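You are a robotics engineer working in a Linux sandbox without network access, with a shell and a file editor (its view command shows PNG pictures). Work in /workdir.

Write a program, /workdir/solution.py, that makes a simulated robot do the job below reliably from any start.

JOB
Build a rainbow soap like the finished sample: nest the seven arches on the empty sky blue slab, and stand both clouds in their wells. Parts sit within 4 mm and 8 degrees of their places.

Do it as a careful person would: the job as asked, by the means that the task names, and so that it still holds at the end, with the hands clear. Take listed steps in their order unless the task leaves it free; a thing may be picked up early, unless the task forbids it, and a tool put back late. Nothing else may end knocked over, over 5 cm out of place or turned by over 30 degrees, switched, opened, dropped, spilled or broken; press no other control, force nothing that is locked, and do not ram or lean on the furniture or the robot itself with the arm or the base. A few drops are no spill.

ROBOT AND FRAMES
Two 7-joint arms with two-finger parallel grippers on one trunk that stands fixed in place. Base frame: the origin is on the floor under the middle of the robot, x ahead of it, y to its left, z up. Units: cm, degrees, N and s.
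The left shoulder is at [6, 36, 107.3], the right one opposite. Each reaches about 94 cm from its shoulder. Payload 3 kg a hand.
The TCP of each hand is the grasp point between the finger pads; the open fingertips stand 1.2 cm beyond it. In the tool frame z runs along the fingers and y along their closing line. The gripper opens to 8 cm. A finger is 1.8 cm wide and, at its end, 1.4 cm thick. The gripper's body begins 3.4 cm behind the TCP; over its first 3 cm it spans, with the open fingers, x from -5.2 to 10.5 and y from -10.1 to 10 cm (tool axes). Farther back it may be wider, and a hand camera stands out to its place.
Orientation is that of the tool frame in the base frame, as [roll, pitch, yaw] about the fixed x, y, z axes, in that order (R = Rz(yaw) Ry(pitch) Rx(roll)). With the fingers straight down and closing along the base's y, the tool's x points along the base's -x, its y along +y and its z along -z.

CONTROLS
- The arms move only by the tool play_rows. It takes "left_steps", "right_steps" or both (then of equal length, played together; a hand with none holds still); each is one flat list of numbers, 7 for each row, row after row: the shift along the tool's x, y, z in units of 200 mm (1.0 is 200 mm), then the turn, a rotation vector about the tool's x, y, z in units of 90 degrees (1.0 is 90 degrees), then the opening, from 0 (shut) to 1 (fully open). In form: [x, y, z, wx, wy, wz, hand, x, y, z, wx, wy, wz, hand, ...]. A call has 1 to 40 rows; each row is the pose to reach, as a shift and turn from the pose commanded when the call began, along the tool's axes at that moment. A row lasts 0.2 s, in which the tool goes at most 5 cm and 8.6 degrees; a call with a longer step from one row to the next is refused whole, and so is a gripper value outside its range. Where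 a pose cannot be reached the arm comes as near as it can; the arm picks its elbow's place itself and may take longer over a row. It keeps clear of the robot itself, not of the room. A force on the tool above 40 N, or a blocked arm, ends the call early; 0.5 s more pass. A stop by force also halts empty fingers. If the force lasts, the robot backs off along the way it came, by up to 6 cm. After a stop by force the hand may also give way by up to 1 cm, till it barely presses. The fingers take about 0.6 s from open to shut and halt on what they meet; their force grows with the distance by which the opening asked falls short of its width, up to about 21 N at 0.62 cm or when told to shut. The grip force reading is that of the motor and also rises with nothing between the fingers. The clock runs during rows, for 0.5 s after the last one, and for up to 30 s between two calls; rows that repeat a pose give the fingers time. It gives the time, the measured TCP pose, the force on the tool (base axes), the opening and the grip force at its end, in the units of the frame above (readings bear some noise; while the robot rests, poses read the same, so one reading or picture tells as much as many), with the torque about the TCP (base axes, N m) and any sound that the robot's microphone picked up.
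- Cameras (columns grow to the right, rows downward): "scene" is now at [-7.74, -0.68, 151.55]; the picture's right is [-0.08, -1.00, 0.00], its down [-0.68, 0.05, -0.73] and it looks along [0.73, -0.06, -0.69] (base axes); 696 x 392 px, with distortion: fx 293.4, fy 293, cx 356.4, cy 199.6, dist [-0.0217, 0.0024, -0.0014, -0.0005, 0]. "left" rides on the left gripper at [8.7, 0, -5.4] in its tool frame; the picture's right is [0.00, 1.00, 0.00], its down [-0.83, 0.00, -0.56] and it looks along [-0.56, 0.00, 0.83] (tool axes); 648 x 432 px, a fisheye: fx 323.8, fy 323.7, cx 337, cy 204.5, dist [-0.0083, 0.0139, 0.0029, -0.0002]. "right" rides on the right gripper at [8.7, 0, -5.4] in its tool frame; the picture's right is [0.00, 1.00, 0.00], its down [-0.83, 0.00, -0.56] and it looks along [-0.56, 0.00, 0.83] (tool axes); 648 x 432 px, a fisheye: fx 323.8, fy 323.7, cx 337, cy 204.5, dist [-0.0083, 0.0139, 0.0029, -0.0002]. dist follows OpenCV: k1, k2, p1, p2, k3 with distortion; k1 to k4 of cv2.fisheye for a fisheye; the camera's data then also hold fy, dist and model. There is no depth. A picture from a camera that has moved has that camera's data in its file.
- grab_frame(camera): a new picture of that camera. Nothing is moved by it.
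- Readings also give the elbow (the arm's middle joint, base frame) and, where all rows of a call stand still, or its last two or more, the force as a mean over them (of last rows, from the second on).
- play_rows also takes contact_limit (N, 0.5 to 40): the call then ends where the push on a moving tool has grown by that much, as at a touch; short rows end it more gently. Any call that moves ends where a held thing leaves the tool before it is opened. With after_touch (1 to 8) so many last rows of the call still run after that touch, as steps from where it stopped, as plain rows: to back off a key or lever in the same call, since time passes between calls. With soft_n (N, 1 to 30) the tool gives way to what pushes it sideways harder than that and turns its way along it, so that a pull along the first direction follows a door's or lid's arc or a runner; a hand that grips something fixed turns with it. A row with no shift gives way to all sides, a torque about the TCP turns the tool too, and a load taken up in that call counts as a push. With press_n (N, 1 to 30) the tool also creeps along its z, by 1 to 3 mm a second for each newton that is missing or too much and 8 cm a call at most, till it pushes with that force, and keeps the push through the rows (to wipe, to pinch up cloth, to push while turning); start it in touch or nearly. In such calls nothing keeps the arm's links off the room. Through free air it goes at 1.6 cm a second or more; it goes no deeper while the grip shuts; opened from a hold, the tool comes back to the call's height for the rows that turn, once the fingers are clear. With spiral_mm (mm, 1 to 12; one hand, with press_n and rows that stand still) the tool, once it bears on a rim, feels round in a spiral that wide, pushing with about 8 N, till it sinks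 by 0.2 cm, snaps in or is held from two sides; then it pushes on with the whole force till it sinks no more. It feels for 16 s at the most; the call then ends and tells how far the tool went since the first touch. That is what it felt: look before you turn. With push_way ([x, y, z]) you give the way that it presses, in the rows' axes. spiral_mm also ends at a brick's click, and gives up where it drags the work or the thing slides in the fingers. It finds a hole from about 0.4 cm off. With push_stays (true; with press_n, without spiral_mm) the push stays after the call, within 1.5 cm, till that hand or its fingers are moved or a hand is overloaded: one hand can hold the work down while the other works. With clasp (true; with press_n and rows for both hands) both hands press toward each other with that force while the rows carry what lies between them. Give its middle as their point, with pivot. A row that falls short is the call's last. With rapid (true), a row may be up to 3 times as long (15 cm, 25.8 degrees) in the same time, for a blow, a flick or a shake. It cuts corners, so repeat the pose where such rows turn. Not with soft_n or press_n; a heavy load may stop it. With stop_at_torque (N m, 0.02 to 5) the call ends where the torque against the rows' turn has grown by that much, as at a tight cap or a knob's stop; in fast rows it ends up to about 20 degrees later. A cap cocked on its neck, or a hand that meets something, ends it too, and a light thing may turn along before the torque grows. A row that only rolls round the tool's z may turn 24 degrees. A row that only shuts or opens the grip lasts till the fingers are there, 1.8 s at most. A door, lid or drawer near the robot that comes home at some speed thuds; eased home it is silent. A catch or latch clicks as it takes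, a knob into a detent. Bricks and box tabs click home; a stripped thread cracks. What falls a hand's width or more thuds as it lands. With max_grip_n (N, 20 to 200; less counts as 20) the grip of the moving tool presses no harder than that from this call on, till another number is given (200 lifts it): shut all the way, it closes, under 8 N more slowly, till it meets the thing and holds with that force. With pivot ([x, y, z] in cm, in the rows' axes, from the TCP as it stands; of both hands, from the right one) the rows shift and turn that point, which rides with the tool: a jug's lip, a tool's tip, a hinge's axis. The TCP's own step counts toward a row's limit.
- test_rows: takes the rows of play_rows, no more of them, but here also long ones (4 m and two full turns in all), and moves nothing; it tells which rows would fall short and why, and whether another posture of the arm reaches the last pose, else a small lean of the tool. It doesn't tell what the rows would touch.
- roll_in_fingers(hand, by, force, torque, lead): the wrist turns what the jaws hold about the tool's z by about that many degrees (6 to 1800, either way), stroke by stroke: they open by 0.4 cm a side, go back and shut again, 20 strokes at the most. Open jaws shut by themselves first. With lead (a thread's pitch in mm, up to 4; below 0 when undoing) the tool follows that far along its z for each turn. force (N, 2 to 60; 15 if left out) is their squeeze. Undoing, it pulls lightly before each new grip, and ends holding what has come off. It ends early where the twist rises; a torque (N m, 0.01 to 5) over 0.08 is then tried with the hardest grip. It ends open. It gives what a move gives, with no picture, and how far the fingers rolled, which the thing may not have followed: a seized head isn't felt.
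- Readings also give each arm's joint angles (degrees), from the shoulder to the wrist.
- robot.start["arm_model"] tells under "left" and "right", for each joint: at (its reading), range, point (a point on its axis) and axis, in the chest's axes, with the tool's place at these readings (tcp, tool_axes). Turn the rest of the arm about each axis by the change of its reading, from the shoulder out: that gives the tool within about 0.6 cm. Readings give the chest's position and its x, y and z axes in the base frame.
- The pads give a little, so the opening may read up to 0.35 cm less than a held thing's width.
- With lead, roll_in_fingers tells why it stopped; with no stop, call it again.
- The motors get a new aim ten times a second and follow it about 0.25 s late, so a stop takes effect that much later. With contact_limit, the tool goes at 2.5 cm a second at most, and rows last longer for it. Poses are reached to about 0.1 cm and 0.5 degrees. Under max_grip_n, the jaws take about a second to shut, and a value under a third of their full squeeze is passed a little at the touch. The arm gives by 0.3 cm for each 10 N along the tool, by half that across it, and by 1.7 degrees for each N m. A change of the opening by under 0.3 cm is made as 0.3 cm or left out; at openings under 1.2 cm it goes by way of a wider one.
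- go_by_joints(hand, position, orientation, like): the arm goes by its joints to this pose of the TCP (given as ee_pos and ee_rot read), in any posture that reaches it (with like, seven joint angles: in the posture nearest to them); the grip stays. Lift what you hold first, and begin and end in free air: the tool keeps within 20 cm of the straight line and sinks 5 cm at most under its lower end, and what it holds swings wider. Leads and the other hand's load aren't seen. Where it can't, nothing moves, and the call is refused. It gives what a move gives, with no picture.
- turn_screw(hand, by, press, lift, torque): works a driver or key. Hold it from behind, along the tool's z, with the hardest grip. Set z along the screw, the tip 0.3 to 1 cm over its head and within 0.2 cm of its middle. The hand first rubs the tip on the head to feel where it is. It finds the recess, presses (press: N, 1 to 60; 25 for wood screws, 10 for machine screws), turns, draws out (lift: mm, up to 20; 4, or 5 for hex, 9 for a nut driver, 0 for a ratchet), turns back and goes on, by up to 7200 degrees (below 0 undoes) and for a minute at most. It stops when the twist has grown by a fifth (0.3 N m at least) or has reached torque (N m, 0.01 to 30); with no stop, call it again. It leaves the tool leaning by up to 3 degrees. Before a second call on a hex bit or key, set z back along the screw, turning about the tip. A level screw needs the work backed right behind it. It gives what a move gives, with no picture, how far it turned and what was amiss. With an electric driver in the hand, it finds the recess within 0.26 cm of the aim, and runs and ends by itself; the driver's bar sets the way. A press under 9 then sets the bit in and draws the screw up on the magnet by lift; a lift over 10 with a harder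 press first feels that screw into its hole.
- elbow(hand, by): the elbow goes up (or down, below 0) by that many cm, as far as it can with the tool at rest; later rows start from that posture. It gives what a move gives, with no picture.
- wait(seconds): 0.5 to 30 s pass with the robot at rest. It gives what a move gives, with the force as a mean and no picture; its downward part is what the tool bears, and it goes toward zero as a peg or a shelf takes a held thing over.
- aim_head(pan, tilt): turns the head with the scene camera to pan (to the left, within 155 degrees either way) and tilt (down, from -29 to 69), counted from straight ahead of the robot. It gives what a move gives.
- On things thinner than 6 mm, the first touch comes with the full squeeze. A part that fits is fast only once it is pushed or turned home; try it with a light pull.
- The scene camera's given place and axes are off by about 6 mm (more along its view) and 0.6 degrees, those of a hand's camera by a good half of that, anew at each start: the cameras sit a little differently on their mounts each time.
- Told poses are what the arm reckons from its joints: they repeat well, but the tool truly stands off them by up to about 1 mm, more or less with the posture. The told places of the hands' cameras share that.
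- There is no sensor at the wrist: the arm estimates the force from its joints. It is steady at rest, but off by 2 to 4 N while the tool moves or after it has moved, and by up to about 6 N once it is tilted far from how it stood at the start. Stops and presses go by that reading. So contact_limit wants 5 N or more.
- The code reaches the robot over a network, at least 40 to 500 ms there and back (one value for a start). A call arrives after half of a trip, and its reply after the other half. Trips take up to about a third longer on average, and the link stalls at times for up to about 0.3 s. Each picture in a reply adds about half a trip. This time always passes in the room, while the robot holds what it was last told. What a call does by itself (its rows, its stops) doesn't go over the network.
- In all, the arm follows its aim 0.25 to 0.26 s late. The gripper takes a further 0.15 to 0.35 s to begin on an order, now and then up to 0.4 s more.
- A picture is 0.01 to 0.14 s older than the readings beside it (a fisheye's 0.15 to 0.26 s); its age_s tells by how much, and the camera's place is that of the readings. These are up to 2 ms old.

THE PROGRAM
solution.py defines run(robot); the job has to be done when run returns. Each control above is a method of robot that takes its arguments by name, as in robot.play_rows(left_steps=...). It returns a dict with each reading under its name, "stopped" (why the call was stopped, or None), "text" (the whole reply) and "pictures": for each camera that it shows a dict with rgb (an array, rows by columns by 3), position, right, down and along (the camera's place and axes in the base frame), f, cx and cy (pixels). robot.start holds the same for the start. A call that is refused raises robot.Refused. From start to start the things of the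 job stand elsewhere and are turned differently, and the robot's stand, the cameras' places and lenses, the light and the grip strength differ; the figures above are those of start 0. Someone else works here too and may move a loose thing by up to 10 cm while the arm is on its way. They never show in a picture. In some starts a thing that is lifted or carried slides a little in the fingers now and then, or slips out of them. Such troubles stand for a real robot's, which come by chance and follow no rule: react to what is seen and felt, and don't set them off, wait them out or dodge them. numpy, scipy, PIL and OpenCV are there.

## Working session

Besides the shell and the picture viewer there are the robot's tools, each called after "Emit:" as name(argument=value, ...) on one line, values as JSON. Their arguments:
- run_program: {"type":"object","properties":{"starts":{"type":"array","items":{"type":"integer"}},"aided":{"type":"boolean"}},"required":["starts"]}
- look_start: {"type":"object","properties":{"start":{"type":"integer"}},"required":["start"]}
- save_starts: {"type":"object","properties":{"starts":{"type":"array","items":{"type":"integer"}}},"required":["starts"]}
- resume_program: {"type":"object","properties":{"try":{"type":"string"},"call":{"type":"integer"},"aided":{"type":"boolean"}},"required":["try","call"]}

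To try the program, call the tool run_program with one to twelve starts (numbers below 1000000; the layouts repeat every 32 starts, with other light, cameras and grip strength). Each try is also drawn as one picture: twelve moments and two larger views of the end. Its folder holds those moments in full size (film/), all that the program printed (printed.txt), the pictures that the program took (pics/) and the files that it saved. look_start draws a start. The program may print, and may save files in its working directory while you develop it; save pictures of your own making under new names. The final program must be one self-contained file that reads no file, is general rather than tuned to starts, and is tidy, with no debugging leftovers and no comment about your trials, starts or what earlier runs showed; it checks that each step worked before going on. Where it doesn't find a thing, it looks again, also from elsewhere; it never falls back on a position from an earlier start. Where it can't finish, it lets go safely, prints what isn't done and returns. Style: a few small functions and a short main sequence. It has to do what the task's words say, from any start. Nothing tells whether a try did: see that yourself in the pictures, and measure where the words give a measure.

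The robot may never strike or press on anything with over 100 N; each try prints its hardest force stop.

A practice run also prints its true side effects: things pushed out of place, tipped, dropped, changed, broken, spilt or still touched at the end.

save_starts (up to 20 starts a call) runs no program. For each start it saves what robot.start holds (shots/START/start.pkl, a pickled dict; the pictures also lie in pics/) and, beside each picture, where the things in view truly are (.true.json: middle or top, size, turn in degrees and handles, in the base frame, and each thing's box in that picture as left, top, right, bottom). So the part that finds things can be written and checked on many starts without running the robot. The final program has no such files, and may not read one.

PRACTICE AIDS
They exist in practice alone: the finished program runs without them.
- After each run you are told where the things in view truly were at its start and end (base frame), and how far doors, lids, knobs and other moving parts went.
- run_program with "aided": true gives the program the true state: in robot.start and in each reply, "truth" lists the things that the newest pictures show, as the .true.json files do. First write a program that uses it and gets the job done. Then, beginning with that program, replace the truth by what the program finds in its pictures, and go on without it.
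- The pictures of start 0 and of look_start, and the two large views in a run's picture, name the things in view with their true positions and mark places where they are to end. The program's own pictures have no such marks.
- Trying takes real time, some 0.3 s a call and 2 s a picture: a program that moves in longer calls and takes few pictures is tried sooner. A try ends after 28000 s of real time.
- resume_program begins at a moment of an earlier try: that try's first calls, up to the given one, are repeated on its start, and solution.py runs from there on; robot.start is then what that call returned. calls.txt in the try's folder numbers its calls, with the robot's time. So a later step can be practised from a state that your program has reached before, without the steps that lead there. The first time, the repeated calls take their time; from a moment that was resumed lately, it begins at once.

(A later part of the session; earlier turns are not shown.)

```bash
cd /workdir; cat src/a_geometry.py src/b_vision.py
```

```text
"""Build the rainbow soap: nest seven arches on the empty slab, then stand two clouds in its wells.

Things are found by colour in the hand cameras and measured by fitting their outlines.
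Lengths are in cm and angles in degrees. A pose is a 4 x 4 matrix. A thing's own frame has
its origin in the middle of its foot, x along its length, y along its depth and z up.
"""
from collections import namedtuple
from contextlib import suppress
from functools import lru_cache
from itertools import islice, product

import cv2
import numpy as np
from numpy.linalg import inv, norm
from scipy.ndimage import gaussian_filter, maximum_filter
from scipy.spatial.transform import Rotation

# The soap.
RADII = dict(purple=1.40, blue=2.06, teal=2.72, green=3.38, yellow=4.04, orange=4.70, red=5.36)
WALL, DEPTH = 0.6, 3.4                          # of every arch
CLOUD_LENGTH, CLOUD_DEPTH = 4.0, 1.4
SLAB_LENGTH, SLAB_DEPTH, RIM, FLOOR = 13.18, 7.16, 1.69, 1.39
RECESS = (0.0, 1.19, 5.42, 1.74)                # middle and half size on the slab's top
WELLS = ((-3.7, -2.17, 2.04, 0.74), (3.7, -2.17, 2.04, 0.74))

# Ranges of hue and saturation, once the table top is balanced to WOOD.
WOOD = np.array([1.0, 0.76, 0.35])
COLOURS = dict(red=(-15, 14, 0.3, 1), orange=(14, 31, 0.4, 1), yellow=(45, 70, 0.45, 1),
               green=(85, 145, 0.25, 1), teal=(148, 183, 0.35, 1), blue=(210, 245, 0.3, 1),
               purple=(248, 325, 0.2, 1), sky=(70, 212, 0, 0.6), white=(-30, 150, 0, 0.47),
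               wooden=(28, 50, 0.5, 0.85), wood=(32, 44, 0.55, 0.85))

# The robot.
TIP = 1.2                                       # fingertips beyond the TCP
OPEN = 8.0
SPARE, LET_GO = 1.2, 0.8                        # opening beyond a part's width, to take it and to leave it
HOOK = 7.0                                      # opening at which both fingertips fit into the recess
TOUCH = 15                                      # N
BITE = 0.6                                      # how far the fingertips reach over an arch's wall
PAD = (0.966, 0.913, -0.52, 0.88)               # half width, thickness, top and tip of a finger pad
LEANS = (0, -8, 8, -15, 15, -22, 22, -30, 30, -38, 38)
STEEP_LEANS = (42, 62, 90, 118, 152)
ARM_LENGTH, WRIST_BACK, WRIST_ASIDE, WRIST_ROLL = 71.9, 20.7, 8.8, 158
ATTEMPTS = 20
X, Y, Z = np.eye(3)


# ---------------------------------------------------------------- poses

def frame(shift=(0, 0, 0), turn=(0, 0, 0)):
    """The pose with this position and rotation vector."""
    pose = np.eye(4)
    pose[:3, :3] = cv2.Rodrigues(np.radians(np.asarray(turn, float)))[0]
    pose[:3, 3] = shift
    return pose


def apply(pose, points):
    return points @ pose[:3, :3].T + pose[:3, 3]


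def offset(start, end):
    """Shift and rotation vector from one pose to another, in the axes of the first."""
    step = inv(start) @ end
    return np.r_[step[:3, 3], Rotation.from_matrix(step[:3, :3]).as_rotvec(degrees=True)]


def nudged(pose, step, axes=np.eye(3)):
    """The pose shifted and turned about its own origin, along the given axes."""
    result = frame(turn=axes @ step[3:]) @ pose
    result[:3, 3] = pose[:3, 3] + axes @ step[:3]
    return result


def raised(pose, height):
    return frame(height * Z) @ pose


def pointing_down(position, yaw, lean=0):
    """A tool pose whose camera looks towards yaw; the fingers lean that way too."""
    return frame(position, yaw * Z) @ frame(turn=(180 - lean) * Y)


def direction(start, end):
    """The level unit vector from one point towards another, and its yaw."""
    x, y = (end - start)[:2]
    return np.array([x, y, 0]) / np.hypot(x, y), np.degrees(np.arctan2(y, x))


def best_of(results):
    return max(results, key=lambda result: result[0], default=(0, None))


FACINGS = (frame(), frame(turn=180 * Z))
DRAWN_BACK = frame(-2 * Z)


# ---------------------------------------------------------------- shapes

class Shape:
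    """A solid: its signed distance, points on its surface and the edges to look for.

    An edge sample holds five vectors: its point, its direction, a direction into the solid
    and the normals of its two faces. With no second normal it is the border of a dark face.
    """

    def __init__(self, distance, points, edges=np.zeros((0, 5, 3))):
        self.distance, self.points, self.edges = distance, points, edges
        self.middle = (points.min(0) + points.max(0)) / 2
        self.radius = norm(points - self.middle, axis=1).max()

    def joined(self, other, pose):
        """This shape with another one standing on it."""
        back = inv(pose)
        return Shape(lambda p: np.minimum(self.distance(p), other.distance(apply(back, p))),
                     np.vstack([self.points, apply(pose, other.points)]), self.edges)


def between(start, end, spacing=0.35):
    """Evenly spaced points from start up to, but without, end."""
    return np.linspace(start, end, int(norm(np.subtract(end, start)) / spacing) + 1, endpoint=False)


def arc(x, z, radius, start, end):
    angles = np.radians(np.linspace(start, end, int(abs(end - start) / 6) + 1))
    return np.c_[x + radius * np.cos(angles), z + radius * np.sin(angles)]


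def prism(profile, depth):
    """The solid whose counter-clockwise (x, z) profile is drawn out along y."""
    profile = np.asarray(profile, float)
    cell, low = 0.025, profile.min(0) - 4
    size = ((profile.max(0) + 4 - low) / cell).astype(int)
    inside = cv2.fillPoly(np.zeros(size[::-1], np.uint8), [np.int32(np.round((profile - low) / cell))], 1)
    field = cell * (cv2.distanceTransform(1 - inside, cv2.DIST_L2, 5) - cv2.distanceTransform(inside, cv2.DIST_L2, 5))

    def distance(points):
        index = np.clip((points[..., ::2] - low) / cell + 0.5, 0, size - 1).astype(int)
        return np.maximum(field[index[..., 1], index[..., 0]], np.abs(points[..., 1]) - depth / 2)

    ring = np.insert(np.vstack([between(a, b) for a, b in zip(profile, np.roll(profile, -1, 0))]), 1, 0, axis=1)
    chords = np.roll(ring, -1, 0) - ring
    along = chords / norm(chords, axis=1, keepdims=True)
    normal, across = np.cross(Y, along), np.tile(Y, (len(ring), 1))
    before = np.roll(normal, 1, 0)
    edges = [np.stack([ring + chords / 2 + side * depth / 2 * Y, along, -normal - side * Y, normal, side * across], 1)
             for side in (-1, 1)]
    edges += [np.stack([ring + y * Y, across, -normal - before, normal, before], 1)
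              for y in np.linspace(0.15 - depth / 2, depth / 2 - 0.15, int(depth / 0.3))]
    edges = np.vstack(edges)
    return Shape(distance, edges[:, 0], edges)


def dark_border(start, end, inward, normal, spacing=0.35):
    points = between(start, end, spacing)[1:]
    along = np.subtract(end, start) / norm(np.subtract(end, start))
    return np.array([[point, along, inward, normal, np.zeros(3)] for point in points])


def box_distance(points, boxes):
    """Distance to the nearest of some boxes, each given by its low and high corner."""
    points = points[..., None, :]
    return np.maximum(boxes[:, 0] - points, points - boxes[:, 1]).max(-1).min(-1)


def block(length, depth, height):
    return prism([(-length / 2, 0), (length / 2, 0), (length / 2, height), (-length / 2, height)], depth)


def arch_shape(radius):
    return prism(np.vstack([arc(0, 0, radius, 0, 180), arc(0, 0, radius - WALL, 180, 0)]), DEPTH)


def cloud_shape():
    lobes = [arc(1.15, 1.1, 0.85, 0, 90), arc(0, 1.55, 1.1, 22, 158), arc(-1.15, 1.1, 0.85, 90, 180)]
    shape = prism(np.vstack([[(-CLOUD_LENGTH / 2, 0), (CLOUD_LENGTH / 2, 0)], *lobes]), CLOUD_DEPTH)
    shape.points = np.vstack([shape.points, shape.middle])      # so that two clouds in one place overlap
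    return shape


def slab_shape():
    solid = block(SLAB_LENGTH, SLAB_DEPTH, RIM)
    holes = np.array([[(x - a, y - b, FLOOR), (x + a, y + b, RIM + 9)] for x, y, a, b in (RECESS, *WELLS)])
    walls = []
    for (x0, y0, _), (x1, y1, _) in holes:
        for z, inward in ((RIM, -Z), (FLOOR, Z)):
            walls += [dark_border((x0, y0, z), (x1, y0, z), inward, Y), dark_border((x0, y1, z), (x1, y1, z), inward, -Y),
                      dark_border((x0, y0, z), (x0, y1, z), inward, X), dark_border((x1, y0, z), (x1, y1, z), inward, -X)]
    walls = np.vstack(walls)
    walls = walls[np.abs(walls[:, 0, 0]) > 1.2]           # the core breaks the walls in the middle
    return Shape(lambda p: np.maximum(solid.distance(p), -box_distance(p, holes)), solid.points,
                 np.vstack([solid.edges, walls]))


def soap_shape(parts):
    """The slab with these parts in their seats."""
    shape = slab_shape()
    for part in [part for part in parts if part.radius][-1:]:
        shape = shape.joined(prism(arc(0, 0, part.radius, 0, 180), DEPTH), part.seat)
    for part in [part for part in parts if not part.radius]:
        shape = shape.joined(part.shape, part.seat)
    return shape


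@lru_cache
def hand_shape(opening, with_camera=True):
    """Fingers, body, side box and camera in the tool frame."""
    y = opening / 2
    finger = np.array([[(-0.9, y, -0.7), (0.9, y + 1.4, TIP)], [(-1, y + 0.8, -1.4), (1, y + 2.0, -0.6)],
                       [(-1.1, y + 0.8, -3.4), (1.1, y + 2.7, -1.3)]])
    boxes = np.vstack([finger, np.sort(finger * (1, -1, 1), axis=1),
                       [[(-2.1, -10.3, -5), (2.1, 10.3, -3.4)], [(-2.9, -10.3, -12), (2.9, 10.3, -5)],
                        [(-5.3, -2, -9), (-2, 2, -4.4)], [(7.2, -1.8, -9), (10.8, 1.8, -4.8)]]])
    boxes = boxes if with_camera else boxes[:-1]
    return Shape(lambda p: box_distance(p, boxes), np.array([corner for box in boxes for corner in product(*box.T)]))


def pads_shape(opening):
    """The borders of the black finger pads, as the hand's own camera sees them."""
    (x, thick, top, tip), edges = PAD, []
    for side in (-1, 1):
        near, far = side * (opening / 2 + 0.2), side * (opening / 2 + thick)
        edges += [dark_border((x, near, tip), (x, far, tip), -Z, X, 0.08),
                  dark_border((-x, near, top), (-x, far, top), X, -Z, 0.08),
                  dark_border((x, far, tip), (x, far, top), -side * Y, X, 0.15),
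                  dark_border((x, far, top), (-x, far, top), -side * Y, -Z, 0.15)]
    edges = np.vstack(edges)
    return Shape(lambda p: np.ones(p.shape[:-1]), edges[:, 0], edges)


class Thing:
    def __init__(self, name, colour, shape, pose=None):
        self.name, self.colour, self.shape, self.pose = name, colour, shape, pose
        self.was_lost = False

    def upright(self):
        return self.pose[2, 2] > 0.7

    def lose(self):
        self.pose, self.was_lost = None, True

    def at(self, pose):
        return Thing(self.name, self.colour, self.shape, pose)

    def points(self):
        return apply(self.pose, self.shape.points)

    def middle(self):
        return apply(self.pose, self.shape.middle)

    def gap(self, others):
        """How near the other things come, up to 4; below zero they reach into this one."""
        back, middle = inv(self.pose), self.middle()
        near = [other for other in others if norm(other.middle() - middle) < self.shape.radius + other.shape.radius + 4]
        return min([self.shape.distance(apply(back @ other.pose, other.shape.points)).min() for other in near] + [4])

    def covers(self, spot):
        """Whether this thing stands on that spot of the table."""
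        return self.shape.distance(apply(inv(self.pose), spot + 0.5 * Z)) < 0.3

    def hides(self, points, eye, margin):
        """Which of the points lie behind this thing, or within margin of that, as seen from eye."""
        back, middle, radius = inv(self.pose), self.shape.middle, self.shape.radius + 0.3
        points, eye = apply(back, points), apply(back, eye)
        length = norm(eye - points, axis=1)
        rays = (eye - points) / length[:, None]
        nearest = ((middle - points) * rays).sum(1)
        close = norm(points + nearest[:, None] * rays - middle, axis=1) < radius
        way = np.clip(nearest[close, None] + np.arange(-radius, radius, 0.3), 0.1, length[close, None])
        hidden = np.zeros(len(points), bool)
        hidden[close] = self.shape.distance(points[close, None] + way[..., None] * rays[close, None]).min(1) < margin
        return hidden


# The tool's pose on a part, the part's width there, how the part is tilted to be set down, and a cost.
Grip = namedtuple("Grip", "pose width tilt cost")


class Part(Thing):
    """An arch (with its radius) or a cloud, its seat on the slab and the ways to hold it."""

    def __init__(self, colour, hole):
        self.radius, self.hole, self.seat = RADII.get(colour), hole, frame((*hole[:2], FLOOR))
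        self.placed, self.tries = False, 0
        if self.radius:
            super().__init__(colour + " arch", colour, arch_shape(self.radius))
        else:
            super().__init__("cloud", colour, cloud_shape())
        self.foot = self.shape.points[:, :2].max(0)
        self.on_face = frame(self.foot[1] * Z + self.shape.middle[2] * Y, 90 * X)
        self.on_back = frame(2 * self.shape.middle[2] * Z, 180 * X)
        legs = (-1, 1) if 2 * self.foot[0] + SPARE > OPEN else (0,)
        faces, ends = ([hold(lean) for lean in LEANS] for hold in (self.by_faces, self.by_ends))
        self.seating_grips = faces if self.radius else ends
        self.grips = faces + (ends[:1] if self.radius else ends) * (legs == (0,))
        self.grips += [self.by_ends(side * lean, leg) for side, lean, leg in product((-1, 1), STEEP_LEANS, legs)]

    def by_faces(self, lean):
        pose = pointing_down((0, 0, 0), 0, lean) @ frame(-((self.radius or 1.8) - BITE + TIP) * Z)
        return Grip(pose, 2 * self.foot[1], frame(), abs(lean) / 40)

    def by_ends(self, lean, leg=0):
        """A grip on both ends, or on one leg of a large arch. With a steep lean it rights a fallen part."""
        side = np.sign(lean) if abs(lean) > 40 else 0
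        height = 0.35 if abs(lean) > 90 or (self.radius and not side) else 0.85     # where it is widest
        middle = (leg * (self.foot[0] - WALL / 2), -side * max(0.2, self.foot[1] - 1), height)
        edge = side * self.foot[1] * Y
        tilt = frame(edge, -12 * side * X) @ frame(-edge) if abs(lean) < 90 else frame()
        return Grip(pointing_down(middle, 90, lean) @ frame(-1.1 * Z), WALL + 0.3 if leg else 2 * self.foot[0],
                    tilt, abs(lean) / 40 + bool(self.radius))

    def sits(self, slab):
        """Whether the part stands in its seat, either way round. At first an arch must be right down in it."""
        highest = 0.12 if self.radius and self.tries < 3 else 0.25
        errors = [offset(slab.pose @ self.seat @ facing, self.pose) for facing in FACINGS if self.pose is not None]
        return any(error[2] < highest and norm(error[:2]) < 0.35 and norm(error[3:]) < 6 for error in errors)

    def way_in(self, shoulder):
        """Poses on the slab by which the part goes in: one corner first, which finds the walls by touch."""
        corner = np.sign(shoulder[:2] - self.seat[:2, 3])
        corner[1] = corner[1] if self.radius else -1
        snug = corner * (np.abs(self.hole[2:] - self.foot) < 0.2)
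        pivot, tilt = np.r_[corner * self.foot, 0], np.degrees(np.arctan(0.2 / self.foot)) * snug

        def pose(x, y, z, tilted):
            turn = frame(turn=tilted[0] * tilt[0] * Y) @ frame(turn=-tilted[1] * tilt[1] * X)
            return self.seat @ frame(pivot + np.r_[snug * (x, y), z]) @ turn @ frame(-pivot)

        along = [pose(0.18, -0.18, 0.05, (1, 1)), pose(0.12, -0.18, 0.05, (0, 1))] if snug[0] else []
        return [pose(-0.18, -0.18, 0.8, (1, 1)), pose(-0.18, -0.18, 0.05, (1, 1)), *along,
                pose(0.12, 0.18, 0.05, (0, 1)), pose(0.12, 0.12, 0.05, (0, 0)), pose(0.12, 0.12, -0.02, (0, 0))]


# ---------------------------------------------------------------- seeing

CELL = 0.4
GRID = np.stack(np.meshgrid(np.arange(35, 115, CELL), np.arange(-60, 60, CELL), 0, indexing="ij"), -1)[:, :, 0]
# How freely a fit may shift and turn a thing.
LEVEL, STANDING, LOOSE = (2, 2, 0, 0, 0, 30), (2, 2, 1, 0, 0, 30), (2, 2, 1, 15, 15, 30)
# How far each round of a fit looks for edges.
FINE, WIDE, COARSE = (0.4, 0.2, 0.1, 0), (0.8, 0.4, 0.2, 0.1, 0), (1.2, 0.8, 0.4, 0.2, 0.1, 0)
GOOD, SURE = 0.42, 0.8                          # shares of edges that agree in a true fit, and in no false one


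class View:
    """One picture of a hand camera, with the tool pose and the opening at which it was taken."""

    def __init__(self, arm, picture):
        self.arm, self.lens, self.tool, self.opening = arm, picture, arm.pose, arm.width
        self.rgb = cv2.GaussianBlur(np.float32(picture["rgb"]) / 255, (0, 0), 0.8)
        self.hand = Thing("hand", None, hand_shape(self.opening, with_camera=False), self.tool)

    def camera(self):
        return self.tool @ self.arm.mount

    def project(self, points, camera=None):
        local = apply(inv(self.camera() if camera is None else camera), points)
        aside = norm(local[..., :2], axis=-1, keepdims=True) + 1e-9
        angle = np.arctan2(aside, local[..., 2:])
        bent = angle * np.polyval([*self.lens["dist"][3::-1], 1], angle ** 2)
        return local[..., :2] / aside * bent * (self.lens["f"], self.lens["fy"]) + (self.lens["cx"], self.lens["cy"])

    def shows(self, pixels, margin=4):
        height, width = self.rgb.shape[:2]
        in_circle = norm(pixels - (self.lens["cx"], self.lens["cy"]), axis=-1) < 1.02 * self.lens["f"]
        return in_circle & ((pixels > margin) & (pixels < (width - margin, height - margin))).all(-1)

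    def masked(self, pixels):
        """Which of the pixels lie level with the fingers, or beyond them."""
        return pixels[..., 1] > self.project(np.array([1, 0, TIP]), self.arm.mount)[1]

    def read(self, pixels):
        """The colours at a table of pixels."""
        return cv2.remap(self.rgb, np.float32(pixels), None, cv2.INTER_LINEAR, borderMode=cv2.BORDER_REPLICATE)

    def sees(self, points, others=()):
        """Which of the points lie in the picture and clear of the hand and the other things."""
        seen = self.shows(self.project(points))
        for other in (self.hand, *others):
            seen[seen] = ~other.hides(points[seen], self.camera()[:3, 3], 0.12)
        return seen

    def has_colour(self, colour, pixels):
        balanced = self.read(pixels) * np.float32(self.arm.balance)
        hue, saturation, _ = cv2.split(cv2.cvtColor(balanced, cv2.COLOR_RGB2HSV))
        low, high, palest, deepest = COLOURS[colour]
        found = ((hue - low) % 360 <= high - low) & (saturation >= palest) & (saturation <= deepest)
        return found | (saturation < 0.08) if colour == "white" else found


class Outline:
    """The edges of a thing that a view should show, each paired with the edge found near it."""

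    def __init__(self, view, thing, others, reach):
        self.view, edges = view, thing.shape.edges
        eye = view.camera()[:3, 3]
        sight = apply(inv(thing.pose), eye) - edges[:, 0]
        facing = np.einsum("nij,nj->ni", edges[:, 3:], sight) / norm(sight, axis=1, keepdims=True)
        edges = edges[np.where(edges[:, 4].any(1), facing.prod(1) < 0, facing[:, 0] > 0.2)]
        edges = edges[~thing.hides(apply(thing.pose, edges[:, 0]), eye, -0.06)]
        self.whole = len(edges)
        if thing.colour:
            edges = edges[view.sees(apply(thing.pose, edges[:, 0]), others)]
        self.count, self.points, self.sure = len(edges), edges[:, 0], np.zeros(0, bool)
        self.normals = self.targets = np.zeros((0, 2))
        self.reach = max(2.5, round(reach * view.lens["f"] / norm(sight, axis=1).mean()))
        if self.count:
            self.search(thing, edges)

    def search(self, thing, edges):
        """Look along each edge's normal for a step in colour, best one from the thing's own."""
        pixels, ahead, inner = (self.view.project(apply(thing.pose, edges[:, 0] + step))
                                for step in (0, 0.02 * edges[:, 1], 0.02 * edges[:, 2]))
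        normals = (ahead - pixels)[:, ::-1] * (1, -1)
        normals *= np.sign(((pixels - inner) * normals).sum(1, keepdims=True))
        normals /= norm(normals, axis=1, keepdims=True) + 1e-9
        way = np.arange(-self.reach - 2.5, self.reach + 2.6, 0.5)
        probes = pixels[:, None] + way[:, None] * normals[:, None]
        colours, dark = self.view.read(probes), ~edges[:, 4].any(1, keepdims=True)
        change = colours[:, 2:] - colours[:, :-2]
        strength = np.where(dark, change.sum(2) / 3 ** 0.5, norm(change, axis=2))
        own = self.view.has_colour(thing.colour or "white", probes)
        if thing.colour == "sky":                         # its sides are grey in the shade
            own |= self.view.has_colour("white", probes)
        darker = (colours[:, 10:].sum(2) < 0.7 * colours[:, :-10].sum(2)) & (thing.colour == "white")
        sure = dark | (maximum_filter(own, (1, 5))[:, :-10] & (maximum_filter(~own, (1, 5))[:, 10:] | darker))
        peaks = (strength[:, 4:-4] >= strength[:, 3:-5]) & (strength[:, 4:-4] > strength[:, 5:-3])
        score = peaks * strength[:, 4:-4] * np.exp(-0.5 * (way[5:-5] / self.reach) ** 2) * np.where(sure, 1, 0.2)
        best, rows = score.argmax(1), np.arange(len(edges))
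        before, peak, after = (strength[rows, best + k] for k in (3, 4, 5))
        where = way[best + 5] + 0.25 * (after - before) / np.maximum(2 * peak - before - after, 1e-6)
        found = score[rows, best] > 0.01
        self.points, self.normals, self.sure = self.points[found], normals[found], sure[rows, best][found]
        self.targets = (pixels + where[:, None] * normals)[found]

    def misfit(self, pose, camera=None):
        """How far the edges, with the thing at this pose, stand outside those found; 3 is the reach."""
        pixels = self.view.project(apply(pose, self.points), camera)
        return ((pixels - self.targets) * self.normals).sum(1) * 3 / self.reach


def solve(misfit, prior, freedom):
    """Robust least squares for a small step; freedom is the spread allowed about the prior."""
    freedom = np.asarray(freedom, float)
    free, step = np.flatnonzero(freedom), np.zeros(len(freedom))
    errors, stiffness = misfit(step), freedom[free] ** -2
    slopes = np.array([misfit(0.01 * unit) - errors for unit in np.eye(len(step))[free]]).T / 0.01
    for _ in range(5):
        weighted = slopes.T / (1 + (errors + slopes @ step[free]) ** 2)
        step[free] = np.linalg.solve(weighted @ slopes + np.diag(stiffness), stiffness * prior[free] - weighted @ errors)
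    return step


def fit(thing, views, others=(), freedom=LEVEL, reaches=WIDE, axes=np.eye(3)):
    """Fit the thing's outline to the views. Gives the share of its edges that agree, and the pose."""
    pose, total = thing.pose, np.zeros(6)
    for reach in reaches:
        outlines = [Outline(view, thing.at(pose), others, reach) for view in views]
        step = solve(lambda s: np.hstack([line.misfit(nudged(pose, s, axes)) for line in outlines]), -total, freedom)
        pose, total = nudged(pose, step, axes), total + step
    agreeing = sum((line.sure & (np.abs(line.misfit(pose)) < 1.8)).sum() for line in outlines)
    return agreeing / max(sum(line.count for line in outlines), 0.3 * outlines[0].whole), pose


def find_pads(views):
    """A first camera mount: the shift that puts the pads' borders on steps from dark to light."""
    arm, shifts, score = views[0].arm, np.array(list(product(np.arange(-1, 1.01, 0.1), repeat=3))), 0
    for view in views:
        edges = pads_shape(view.opening).edges
        pixels = (view.project(edges[:, 0] + depth * edges[:, 2] - shifts[:, None], arm.mount) for depth in (-0.15, 0.15))
        outer, inner = (view.read(at).mean(2) + 0.05 for at in pixels)
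        score += np.clip(np.log(outer / inner), -0.3, 0.3).mean(1)
    arm.mount = frame(shifts[score.argmax()]) @ arm.mount


def calibrate(views, slab=None, others=()):
    """Refine an arm's camera mount from its finger pads and, if given, from the slab."""
    arm, total = views[0].arm, np.zeros(12)
    freedom = (0.3,) * 3 + (0.1,) * 3 + ((1, 1, 1, 0, 0, 5) if slab else (0,) * 6)
    for reach in (0.2, 0.1, 0, 0):
        pads = [Outline(view, Thing("pads", None, pads_shape(view.opening), view.tool), [], reach) for view in views]
        slabs = [Outline(view, slab, others, 2 * reach) for view in views if slab]

        def misfit(step):
            mount = nudged(arm.mount, step[:6])
            return np.hstack([line.misfit(np.eye(4), mount) for line in pads]
                             + [line.misfit(nudged(slab.pose, step[6:]), line.view.tool @ mount) for line in slabs])

        step = solve(misfit, -total, freedom)
        arm.mount, total = nudged(arm.mount, step[:6]), total + step
        if slab:
            slab.pose = nudged(slab.pose, step[6:])


def balance_white(view):
    """Set the arm's colour gains so that the table top comes out as WOOD."""
    pixels = view.project(GRID + (view.tool[2, 3] - 30) * Z)
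    wooden = view.read(pixels)[view.has_colour("wooden", pixels) & view.shows(pixels)] + 0.01
    if len(wooden):
        view.arm.balance = WOOD / np.median(wooden / wooden[:, :1], 0)


def colour_map(view, colour, height):
    """Where the view shows this colour on the level GRID at that height, and where it shows anything."""
    pixels = view.project(GRID + height * Z)
    shown = view.shows(pixels) & ~view.masked(pixels)
    weight = view.read(pixels).min(2) if colour == "white" else 1       # the floor is pale too, but darker
    return weight * (view.has_colour(colour, pixels) & shown), shown


def find_level(views):
    """The height at which two views agree best on where the soap's colours lie."""
    def agreement(height):
        maps = np.array([[colour_map(view, colour, height)[0] for colour in (*RADII, "sky")] for view in views])
        return (maps.all(0).sum((1, 2)) / (maps.any(0).sum((1, 2)) + 1)).sum()

    rough = max(np.arange(55, 96, 2), key=agreement)
    return max(rough + np.arange(-1.5, 2, 0.5), key=agreement)


def seeds(thing, views, others, level):
    """Spots on the table that show a patch of the thing's colour and size, and no twin of it."""
    found, shown = np.sum([colour_map(view, thing.colour, level + thing.shape.middle[2]) for view in views], 0)
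    share, size = found / np.maximum(shown, 1), 0.4 * thing.shape.radius / CELL
    blobs = gaussian_filter(share, size) - gaussian_filter(share, 2 * size)
    peaks = (blobs == maximum_filter(blobs, 2 * size)) & (blobs > 0.04)
    twins = [other for other in others if other.name in (thing.name, "sample")]
    spots = GRID[peaks][np.argsort(-blobs[peaks])] + level * Z
    return [spot for spot in spots if not any(twin.covers(spot) for twin in twins)][:12 if thing.colour == "white" else 3]


def match(thing, spot, views, others, freedom, fallen=False):
    """The best fit of the thing near a spot, standing at any yaw or, if it may have fallen, lying."""
    views = sorted(views, key=lambda view: norm(view.camera()[:3, 3] - spot) + 99 * ~view.sees(spot[None] + Z)[0])
    starts = [frame(spot, yaw * Z) for yaw in range(0, 180, 30)]
    if fallen:
        starts += [start @ rest for start in starts for rest in (thing.on_face, FACINGS[1] @ thing.on_face, thing.on_back)]
    _, pose = best_of(fit(thing.at(start), views[:2], others, freedom, (1.5, 0.8, 0.4)) for start in starts)
    found = thing.at(fit(thing.at(pose), views[:2 + fallen], others, freedom)[1])
    qualities = [fit(found, [view], others, (0.2, 0.2, 0, 0, 0, 1), (0.4, 0.2, 0))[0] for view in views[:2 + fallen]]
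    return np.mean(qualities) * all(min(found.gap([other]), other.gap([found])) > -0.4 for other in others), found.pose


def colour_share(thing, views, others=()):
    """How much of the thing the views show, and how much of that has the thing's colour."""
    edges = thing.shape.edges[thing.shape.edges[:, 4].any(1)][::3]
    points, whole, found = apply(thing.pose, edges[:, 0] + 0.15 * edges[:, 2]), 0, []
    for view in views:
        near_side = points[~thing.hides(points, view.camera()[:3, 3], -0.25)]
        whole = max(whole, len(near_side))
        found += list(view.has_colour(thing.colour, view.project(near_side)[None])[0][view.sees(near_side, others)])
    return len(found) / whole, sum(found) / max(len(found), 20)
```

```bash
cd /workdir; cat src/c_arm.py src/d_bench.py
```

```text
# ---------------------------------------------------------------- moving

class Trouble(Exception):
    """A step did not work out."""


class Arm:
    def __init__(self, robot, side):
        self.robot, self.side, self.sign = robot, side, 1 if side == "left" else -1
        self.shoulder = np.add(robot.start["chest position"], (6, 36 * self.sign, 0))
        self.load = self.held = self.hold = None    # the part in the fingers, its pose in the tool frame, its grip
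        self.read(robot.start)
        self.aim, self.opening, self.balance = self.pose, OPEN, np.ones(3)
        self.rest = pointing_down(self.shoulder + (38, 4 * self.sign, 2), 0)
        picture = robot.start["pictures"][side]
        axes = Rotation.from_matrix(np.transpose([picture[key] for key in ("right", "down", "along")]))
        self.mount = inv(self.pose) @ frame(picture["position"], axes.as_rotvec(degrees=True))
        self.first_view = View(self, picture)

    def read(self, reply):
        turn = Rotation.from_euler("xyz", reply[self.side + "_ee_rot"], degrees=True)
        self.pose = frame(reply[self.side + "_ee_pos"], turn.as_rotvec(degrees=True))
        self.width, self.twist = reply[self.side + "_gripper_width"], reply[self.side + "_joint angles"][2]
        if self.load:
            self.load.pose = self.pose @ self.held

    def look(self):
        return View(self, self.robot.grab_frame(camera=self.side)["pictures"][self.side])

    def heading(self, pose):
        """The tool's yaw, counted on from the middle of the wrist's range, and that middle."""
        middle = direction(self.shoulder, pose[:3, 3])[1] - 45 * self.sign
        return middle + (np.degrees(np.arctan2(-pose[0, 1], pose[1, 1])) - middle + 180) % 360 - 180, middle

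    def slack(self, pose):
        """By how much the pose lies within reach."""
        wrist = pose[:3, 3] - WRIST_BACK * pose[:3, 2] - self.shoulder
        along = wrist @ pose[:3, 2]
        stretch = np.hypot(along, np.sqrt(wrist @ wrist - along ** 2) - WRIST_ASIDE)
        return min(ARM_LENGTH - stretch, (WRIST_ROLL - abs(np.subtract(*self.heading(pose)))) / 5)

    def line(self, start, end, step):
        """Poses along a straight line, turning the way that keeps the wrist within its range."""
        first, last = self.heading(start)[0], self.heading(end)[0]
        lean = frame(turn=-first * Z) @ start
        tilt = offset(lean, frame(turn=-last * Z) @ end)[3:]
        count = int(max(norm(end[:3, 3] - start[:3, 3]) / step, (abs(last - first) + norm(tilt)) / 8)) + 1
        for share in np.arange(1, count + 1) / count:
            pose = frame(turn=(first + share * (last - first)) * Z) @ lean @ frame(turn=share * tilt)
            pose[:3, 3] = start[:3, 3] + share * (end[:3, 3] - start[:3, 3])
            yield pose

    def play(self, poses, **options):
        """Play one row for each pose. Tells whether the tool got to the last one."""
        rows = [np.r_[offset(self.aim, pose) / (20, 20, 20, 90, 90, 90), self.opening / OPEN] for pose in poses]
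        reply = self.robot.play_rows(**{self.side + "_steps": np.ravel(rows).tolist()}, max_grip_n=20, **options)
        self.read(reply)
        error = offset(poses[-1], self.pose)
        arrived = not reply["stopped"] and norm(error[:3]) < 0.6 and norm(error[3:]) < 3
        self.aim = poses[-1] if arrived else self.pose
        if self.load and ("left the tool" in str(reply["stopped"]) or self.width < self.hold.width - 0.6):
            part, self.load = self.load, None
            part.lose()
            raise Trouble(f"the {part.name} slipped out of the fingers")
        return arrived

    def move(self, *waypoints, step=3, **options):
        poses = [pose for ends in zip((self.aim, *waypoints), waypoints) for pose in self.line(*ends, step)]
        poses += poses[-1:] * 2
        return all(self.play(poses[first:first + 20], **options) for first in range(0, len(poses), 20))

    def settle(self):
        """In free air: raise the elbow if it has sunk, and take up the aim anew if a stop has changed it."""
        if abs(self.twist) > 25:
            self.read(self.robot.elbow(hand=self.side, by=40))
        error = offset(self.aim, self.pose)
        log("settle", self.load or Thing("", None, None), norm(error[:3]), None, None, error) if norm(error[:3]) > 0.13 or norm(error[3:]) > 0.35 else None
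        if norm(error[:3]) > 0.17 or norm(error[3:]) > 0.5:
            self.aim = self.pose

    def ease(self, *waypoints, step=0.5):
        """Move slowly, and stop at a touch."""
        if not self.move(*waypoints, step=step, contact_limit=TOUCH):
            raise Trouble(f"the {self.side} hand was stopped on its way")

    def grip(self, opening):
        self.opening = min(opening, OPEN)
        self.play([self.aim] * 2)

    def let_go(self):
        """Open a little, and draw the fingers back."""
        self.load = None
        self.grip(self.hold.width + LET_GO)
        self.ease(self.aim @ DRAWN_BACK)


# ---------------------------------------------------------------- the table and what is on it

SURVEYS = ((64, -18, 2, -15), (70, -17, -7, -8), (60, -2, -3, -12))     # from the shoulder; lean
CLUTTER_HEIGHT = 4.8                            # taken for anything on the table that is not soap


class Bench:
    def __init__(self, robot):
        self.arms = [Arm(robot, side) for side in ("right", "left")]
        self.parts = [Part(colour, RECESS) for colour in RADII] + [Part("white", well) for well in WELLS]
        self.slab = Thing("slab", "sky", slab_shape())
        self.sample = Thing("sample", "sky", soap_shape(self.parts))
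        self.table = self.clutter = self.room = self.headroom = None

    def things(self):
        return [self.sample, self.slab, *(part for part in self.parts[::-1] if not part.placed)]

    def others(self, *these):
        return [thing for thing in self.things() if thing.pose is not None and thing not in these]

    def missing(self):
        return [thing for thing in self.things() if thing.pose is None]

    def placed(self):
        return [part for part in self.parts if part.placed]

    def mark(self, part, placed):
        part.placed = placed
        self.slab.shape = soap_shape(self.placed())

    def free_arms(self, spot):
        """The arms with empty fingers, the one nearest to the spot last."""
        return sorted((arm for arm in self.arms if not arm.load), key=lambda arm: -norm(arm.shoulder - spot))

    def room_at(self, points):
        """How far these points all lie from clutter and from the table's edge."""
        cells = np.clip((points[:, :2] - GRID[0, 0, :2]) / CELL + 0.5, 0, np.subtract(self.room.shape, 1)).astype(int)
        return self.room[cells[:, 0], cells[:, 1]].min()

    def above(self, arm, tool):
        """The tool pose, raised if need be so that hand and load pass over the finished soap."""
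        lowest = apply(tool, hand_shape(OPEN).points)[:, 2].min()
        if arm.load:
            lowest = min(lowest, apply(tool @ arm.held, arm.load.shape.points)[:, 2].min())
        return raised(tool, max(0, self.table + FLOOR + RADII["red"] + 1 - lowest)) if self.table else tool

    def park(self, arm):
        if norm(offset(arm.aim, arm.rest)[:3]) > 1:
            arm.move(self.above(arm, arm.aim), arm.rest)
            arm.settle()

    def travel(self, arm, goal):
        """Go over to above the goal, once the other arm is out of the way; if need be, by way of the rest."""
        self.park(self.arms[1 - self.arms.index(arm)])
        for _ in range(2):
            if arm.move(self.above(arm, arm.aim), self.above(arm, goal)):
                return arm.settle()
            self.park(arm)
        raise Trouble(f"the {arm.side} hand did not get there")

    def look_around(self, arm, middle):
        """Three views of a spot, from near by."""
        way, yaw = direction(arm.shoulder, middle)
        spot = middle - way * max(2, norm((middle - arm.shoulder)[:2]) - 77)
        views = []
        for turn in (-75, 0, 75):
            self.travel(arm, pointing_down((*spot[:2], self.table + 13), yaw + turn))
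            views.append(arm.look())
        return views


# ---------------------------------------------------------------- finding things

def survey(bench):
    """Look down on the table, from more and more places, until nothing is missing."""
    views, found = [], []
    for ahead, aside, up, lean in SURVEYS:
        for arm in sorted(bench.arms, key=lambda arm: arm.aim[2, 3]):
            arm.move(bench.above(arm, arm.aim), pointing_down(arm.shoulder + (ahead, aside * arm.sign, up), 0, lean))
        views += [arm.look() for arm in bench.arms]
        if bench.table is None:
            get_bearings(bench, views)
        forget_moved(bench, views, [thing for thing in bench.others() if thing not in found])
        found += [thing for thing in bench.missing() if search(bench, thing, views)]
        if not bench.missing():
            break
    if bench.slab.pose is None:
        raise Trouble("the empty slab was not found")
    if bench.slab in found:
        inspect_slab(bench)
    for part in bench.missing():
        if part is not bench.sample:
            seek(bench, part, views)
    map_clutter(bench, views)


def get_bearings(bench, views):
    for view in views:
        balance_white(view)
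        find_pads([view, view.arm.first_view])
        calibrate([view, view.arm.first_view])
    bench.table = find_level(views) - 1.2
    views += [arm.first_view for arm in bench.arms]


def forget_moved(bench, views, things):
    """Forget the places of those things that should be in plain sight and are not."""
    for thing in things:
        seen, share = colour_share(thing, views, bench.others(thing))
        log("share", thing, share, None, views[0], (round(seen, 2),)) if seen > 0.3 and share < 0.7 else None
        if seen > 0.4 and share < 0.25 and not any(arm.load is thing for arm in bench.arms):
            thing.lose()


def convincing(thing):
    """The quality of fit at which a thing counts as found; much of the clutter is as white as a cloud."""
    return SURE if thing.colour == "white" else GOOD


def search(bench, thing, views):
    """Find a thing that stands on the table and shows well. The sample is known by its red arch."""
    others, table = bench.others(), bench.table
    if thing in bench.parts and thing.was_lost:
        return False
    if thing is bench.sample:
        red = bench.parts[len(RADII) - 1]
        arches = [match(red, spot, views, others, STANDING) for spot in seeds(red, views, others, table + FLOOR)]
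        poses = [(quality, pose @ facing @ inv(red.seat)) for (quality, pose), facing in product(arches, FACINGS)]
        fits = [(quality * colour_share(thing.at(pose), views)[1], pose) for quality, pose in poses]
    else:
        freedom = STANDING if thing is bench.slab else LEVEL
        fits = [match(thing, spot, views, others, freedom) for spot in seeds(thing, views, others, table)]
    quality, pose = best_of(fits)
    log("search", thing, quality, pose, None, sorted(round(float(q), 2) for q, _ in fits)[-3:-1])
    if quality > convincing(thing):
        thing.pose = pose
        bench.table = pose[2, 3] if thing is bench.slab else table
    return thing.pose is not None


def match_fallen(bench, part, spot, views):
    """The best fit of a part that stands or lies near a spot; one that leans has to be clearly better."""
    spot, freedom = (spot + RIM * Z, STANDING) if bench.slab.covers(spot) else (spot, LEVEL)
    level = match(part, spot, views, bench.others(), freedom, fallen=True)
    if level[0] > SURE:
        return level
    quality, pose = match(part, spot, views, bench.others(), LOOSE, fallen=True)
    above_table = part.at(pose).points()[:, 2].min() > bench.table - 0.5
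    return (quality, pose) if quality > level[0] + 0.1 and above_table else level


def seek(bench, part, views):
    """Look closely at the likeliest spots for a part that may have fallen, even onto the slab."""
    guesses = [match_fallen(bench, part, spot, views) for spot in seeds(part, views, bench.others(), bench.table)]
    best = convincing(part), None
    for promise, guess in sorted(guesses, key=lambda guess: -guess[0])[:3]:
        if promise > (0.2 if best[1] is None else best[0]):
            middle = np.r_[part.at(guess).middle()[:2], bench.table]
            near = bench.look_around(bench.free_arms(middle)[-1], middle)
            spots = [spot for spot in seeds(part, near, bench.others(), bench.table) if norm(spot - middle) < 6]
            found = best_of(match_fallen(bench, part, spot, near) for spot in [middle, *spots[:1]])
            log("seek", part, *found, near[1], (round(float(promise), 2),))
            best = best_of([best, found])
    part.pose = best[1]


def inspect_slab(bench):
    """Look at the slab from near by: which way it faces, how high the table is, how the cameras sit."""
    slab, guess, levels = bench.slab, bench.slab.pose, []
    for arm in bench.free_arms(slab.middle()):
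        slab.pose = None
        views = bench.look_around(arm, guess[:3, 3])
        quality, guess = best_of(fit(slab.at(guess @ facing), views, bench.others(), STANDING) for facing in FACINGS)
        if quality < GOOD:
            raise Trouble("the slab is not where it was")
        slab.pose = guess
        calibrate(views, slab, bench.others(slab))
        levels.append(slab.pose[2, 3])
        log("inspect", slab, quality, slab.pose, views[1], arm.side)
    for thing in bench.others(slab):
        thing.pose = raised(thing.pose, np.mean(levels) - bench.table)
    bench.table = slab.pose[2, 3] = np.mean(levels)


def map_clutter(bench, views):
    """Note where the table is free, and where it is covered by other things than soap."""
    def cover(cells):
        return cv2.fillConvexPoly(np.zeros(GRID.shape[:2], np.uint8), cv2.convexHull(np.int32(cells[:, ::-1] + 0.5)), 1)

    def trimmed(cells, size):
        return cv2.morphologyEx(np.uint8(cells), cv2.MORPH_OPEN, np.ones((size, size)))

    wooden, shown = np.sum([colour_map(view, "wood", bench.table) for view in views], 0)
    top, bare = cover(np.argwhere(trimmed((wooden == shown) & (shown > 1), 8))), wooden > 0
    for thing in bench.others(*(arm.load for arm in bench.arms)):
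        bare |= maximum_filter(cover((thing.points()[:, :2] - GRID[0, 0, :2]) / CELL), 5) > 0
    clutter = trimmed(~bare, 4)
    bench.room, bench.headroom = (CELL * cv2.distanceTransform(free, cv2.DIST_L2, 5)
                                  for free in (top * (1 - clutter), 1 - top * clutter))
    bench.clutter = GRID[::2, ::2][clutter[::2, ::2] > 0] + (bench.table + CLUTTER_HEIGHT) * Z


def locate(bench, thing, view, least=GOOD):
    """Measure a thing anew in a view from near by. A lying part shows fewer clear edges."""
    quality, pose = fit(thing, [view], bench.others(thing), LEVEL, WIDE if thing.upright() else FINE)
    log("locate", thing, quality, pose, view)
    if quality < least * (1 if thing.upright() else 0.6):
        thing.lose()
        raise Trouble(f"the {thing.name} is not where it was")
    thing.pose = pose


def check_neighbours(bench, view, *these):
    """Make sure, once for each, that no thing near the hand has been moved."""
    near = [thing for thing in bench.others(*these) if norm((thing.middle() - view.tool[:3, 3])[:2]) < 20 and not thing.was_lost]
    forget_moved(bench, [view], near)
    for thing in near:
        if thing.pose is None:
            raise Trouble(f"the {thing.name} has been moved")
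```

```bash
cd /workdir; cat src/e_plan.py
```

```text
# ---------------------------------------------------------------- planning

# A way to move a part: by which arm and grip, and which way round it is at the start and at the goal.
Route = namedtuple("Route", "risk arm grip start_facing goal_facing")


def risk(bench, arm, tool, opening, others, margin=0.6):
    """How near the hand comes to the end of its reach or to things; infinite if it is too near."""
    hand = Thing("hand", None, hand_shape(opening), tool)
    slack = min(arm.slack(tool), arm.slack(tool @ DRAWN_BACK))
    if slack < margin or hand.points()[:, 2].min() < bench.table - 0.1:
        return np.inf
    gap = hand.gap(others)
    near = bench.clutter[norm(bench.clutter - tool[:3, 3], axis=1) < 14]
    clutter = hand.shape.distance(apply(inv(tool), near)).min(initial=1)
    return np.inf if gap < 0.1 else 3 * max(0, 0.6 - gap) + max(0, 0.3 - clutter) + 0.5 / slack


def safest_facing(bench, arm, poses, grasp, opening, others, margin=0.6):
    """The risk of holding a part at all these poses, and the way round that makes it least."""
    risks = [max(risk(bench, arm, pose @ facing @ grasp, opening, others, margin) for pose in poses) for facing in FACINGS]
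    return min(risks), FACINGS[np.argmin(risks)]


def seating(part, slab, arm):
    """The most tilted and the last pose of the part on its way in."""
    way = part.way_in(apply(inv(slab), arm.shoulder))
    return [slab @ way[1], slab @ way[-1]]


def holds(bench, start, grips, others):
    """The ways to get hold of a part at this pose, as routes that have no goal yet."""
    found = []
    for arm, grip in product(bench.arms, grips):
        taking, facing = safest_facing(bench, arm, [start], grip.pose, grip.width + SPARE, others)
        found.append(Route(taking + grip.cost, arm, grip, facing, None))
    return [route for route in found if route.risk < np.inf]


def routes(bench, part, beginnings, goal=None):
    """Those holds that also let the part be set down at a goal, or else in its seat; the best first."""
    found, others = [], bench.others(part)
    for route in beginnings:
        arm, grip = route.arm, route.grip
        goals = seating(part, bench.slab.pose, arm) if goal is None else [goal]
        leaving, facing = safest_facing(bench, arm, goals, grip.tilt @ grip.pose, grip.width + LET_GO, others)
        found.append(route._replace(risk=route.risk + leaving, goal_facing=facing))
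    return sorted((route for route in found if route.risk < np.inf), key=lambda route: route.risk)


def routes_to_seat(bench, part, start):
    return routes(bench, part, holds(bench, start, part.seating_grips, bench.others(part)))


def has_room(part, pose, others):
    """Whether the part can come down to this pose with room all round."""
    return all(part.at(raised(pose, height)).gap(others) > 2.4 for height in (0, 2.5))


def free_spots(bench, part, avoid=()):
    """Spots of bare table with room for the part; first those in easy reach and far from clutter."""
    cells = bench.room[::5, ::5] > part.foot[0] + 1.5
    spots, others = GRID[::5, ::5][cells] + bench.table * Z, [*bench.others(part), *avoid]
    far = np.max([norm(spots - arm.shoulder, axis=1) for arm in bench.arms], 0)
    crowded = np.maximum(0, 14 - bench.headroom[::5, ::5][cells])
    for spot in spots[np.argsort(np.maximum(far, 70) + 2 * crowded + 0.3 * norm(spots - part.middle(), axis=1))]:
        if not any(other.covers(spot) for other in others):
            poses = [frame(spot, yaw * Z) for yaw in (90, 0, 45, 135)]
            yield from (pose for pose in poses if has_room(part, pose, others))


def choose(part, ways):
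    """The best route, or the next ones once it has been tried twice."""
    return ways[part.tries // 2 % len(ways)]


def shifts(bench, part, avoid):
    """Goals on the table, with a route to each: upright, or else lying so that the next grip rights the part."""
    others, spots = bench.others(part), list(islice(free_spots(bench, part, avoid), 60))
    beginnings = holds(bench, part.pose, part.grips, others)
    for goal in spots:
        ways = routes(bench, part, beginnings, goal)
        if ways and (avoid or routes_to_seat(bench, part, goal)):
            yield goal, choose(part, ways)
    for goal in [spot @ facing @ part.on_face for spot, facing in product(spots, FACINGS) if not part.upright()]:
        ways = routes(bench, part, beginnings, goal) if has_room(part, goal, [*others, *avoid]) else []
        next_holds = holds(bench, goal, part.grips, others) if ways else []
        if any(routes(bench, part, next_holds, spot) for spot in spots[:12]):
            yield goal, choose(part, ways)


def within_reach(bench, pose, margin):
    """Whether every part could be seated, were the slab at this pose."""
    for count, part in enumerate(bench.parts):
        others = [Thing("soap", None, soap_shape(bench.parts[:count]), pose), *bench.others(bench.slab, *bench.parts)]
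        if all(safest_facing(bench, arm, seating(part, pose, arm), grip.pose, grip.width + LET_GO, others, margin)[0] == np.inf
               for grip, arm in product(part.seating_grips, bench.arms)):
            return False
    return True


def plan_pull(bench):
    """The shortest pull that brings all seats within reach and keeps the slab off the sample and the clutter."""
    slab = bench.slab
    ways = [direction(slab.middle(), arm.shoulder)[0] for arm in bench.arms] + [-X]
    for length, way in product(range(2, 16), ways):
        swept = [slab.at(frame(step * way) @ slab.pose) for step in range(1, length + 1)]
        if (min(thing.gap(bench.others(slab, *bench.parts)) for thing in swept) > 1 and bench.room_at(swept[-1].points()) > 0.5
                and within_reach(bench, swept[-1].pose, 1.8)):
            return length * way, swept
    raise Trouble("the slab cannot be brought within reach")


def plan_drag(bench, part):
    """The short slide that gives a hemmed-in part the most room."""
    def room(way):
        swept = [part.at(frame(share * way) @ part.pose) for share in (0.1, 0.3, 0.6, 1)]
        return sum(min(thing.gap(bench.others(part)), bench.room_at(thing.points()) - 0.5) for thing in swept)

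    return max((4 * frame(turn=yaw * Z)[:3, 0] for yaw in range(0, 360, 15)), key=room)


def hooks(slab):
    """Tool poses that put both fingertips into the slab's recess, each with a cost."""
    for yaw, lean in product((90, -90), LEANS):
        tips = pointing_down((0, RECESS[1], FLOOR + 0.08 + 0.9 * abs(np.sin(np.radians(lean)))), yaw, lean)
        yield slab.pose @ tips @ frame(-TIP * Z), abs(abs(lean) - 15) / 40


def presses(part):
    """Tool poses that press the shut fingertips lightly on the part's top, each with a cost."""
    points = part.points()
    top = points[points[:, 2] > points[:, 2].max() - 0.05]
    spot = (top.mean(0) if part.upright() else top[norm(top - top.mean(0), axis=1).argmin()]) - 0.3 * Z
    for yaw, lean in product(range(0, 360, 30), LEANS[::2]):
        yield pointing_down(spot, yaw, lean) @ frame((-0.9 * np.sign(lean), 0, -TIP)), abs(lean) / 40


def safest_stroke(bench, thing, way, tools, opening):
    """The arm and the tool pose, on the thing, that are safest all along the way."""
    others, strokes = bench.others(thing), []
    for (tool, cost), arm in product(tools, bench.arms):
        worst = max(risk(bench, arm, frame(share * way) @ tool, opening, others) for share in (0, 0.5, 1))
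        strokes.append((-worst - cost, arm, inv(thing.pose) @ tool))
    safety, arm, tool = best_of(strokes)
    if safety == -np.inf:
        raise Trouble(f"the fingers cannot get at the {thing.name}")
    return arm, tool
```

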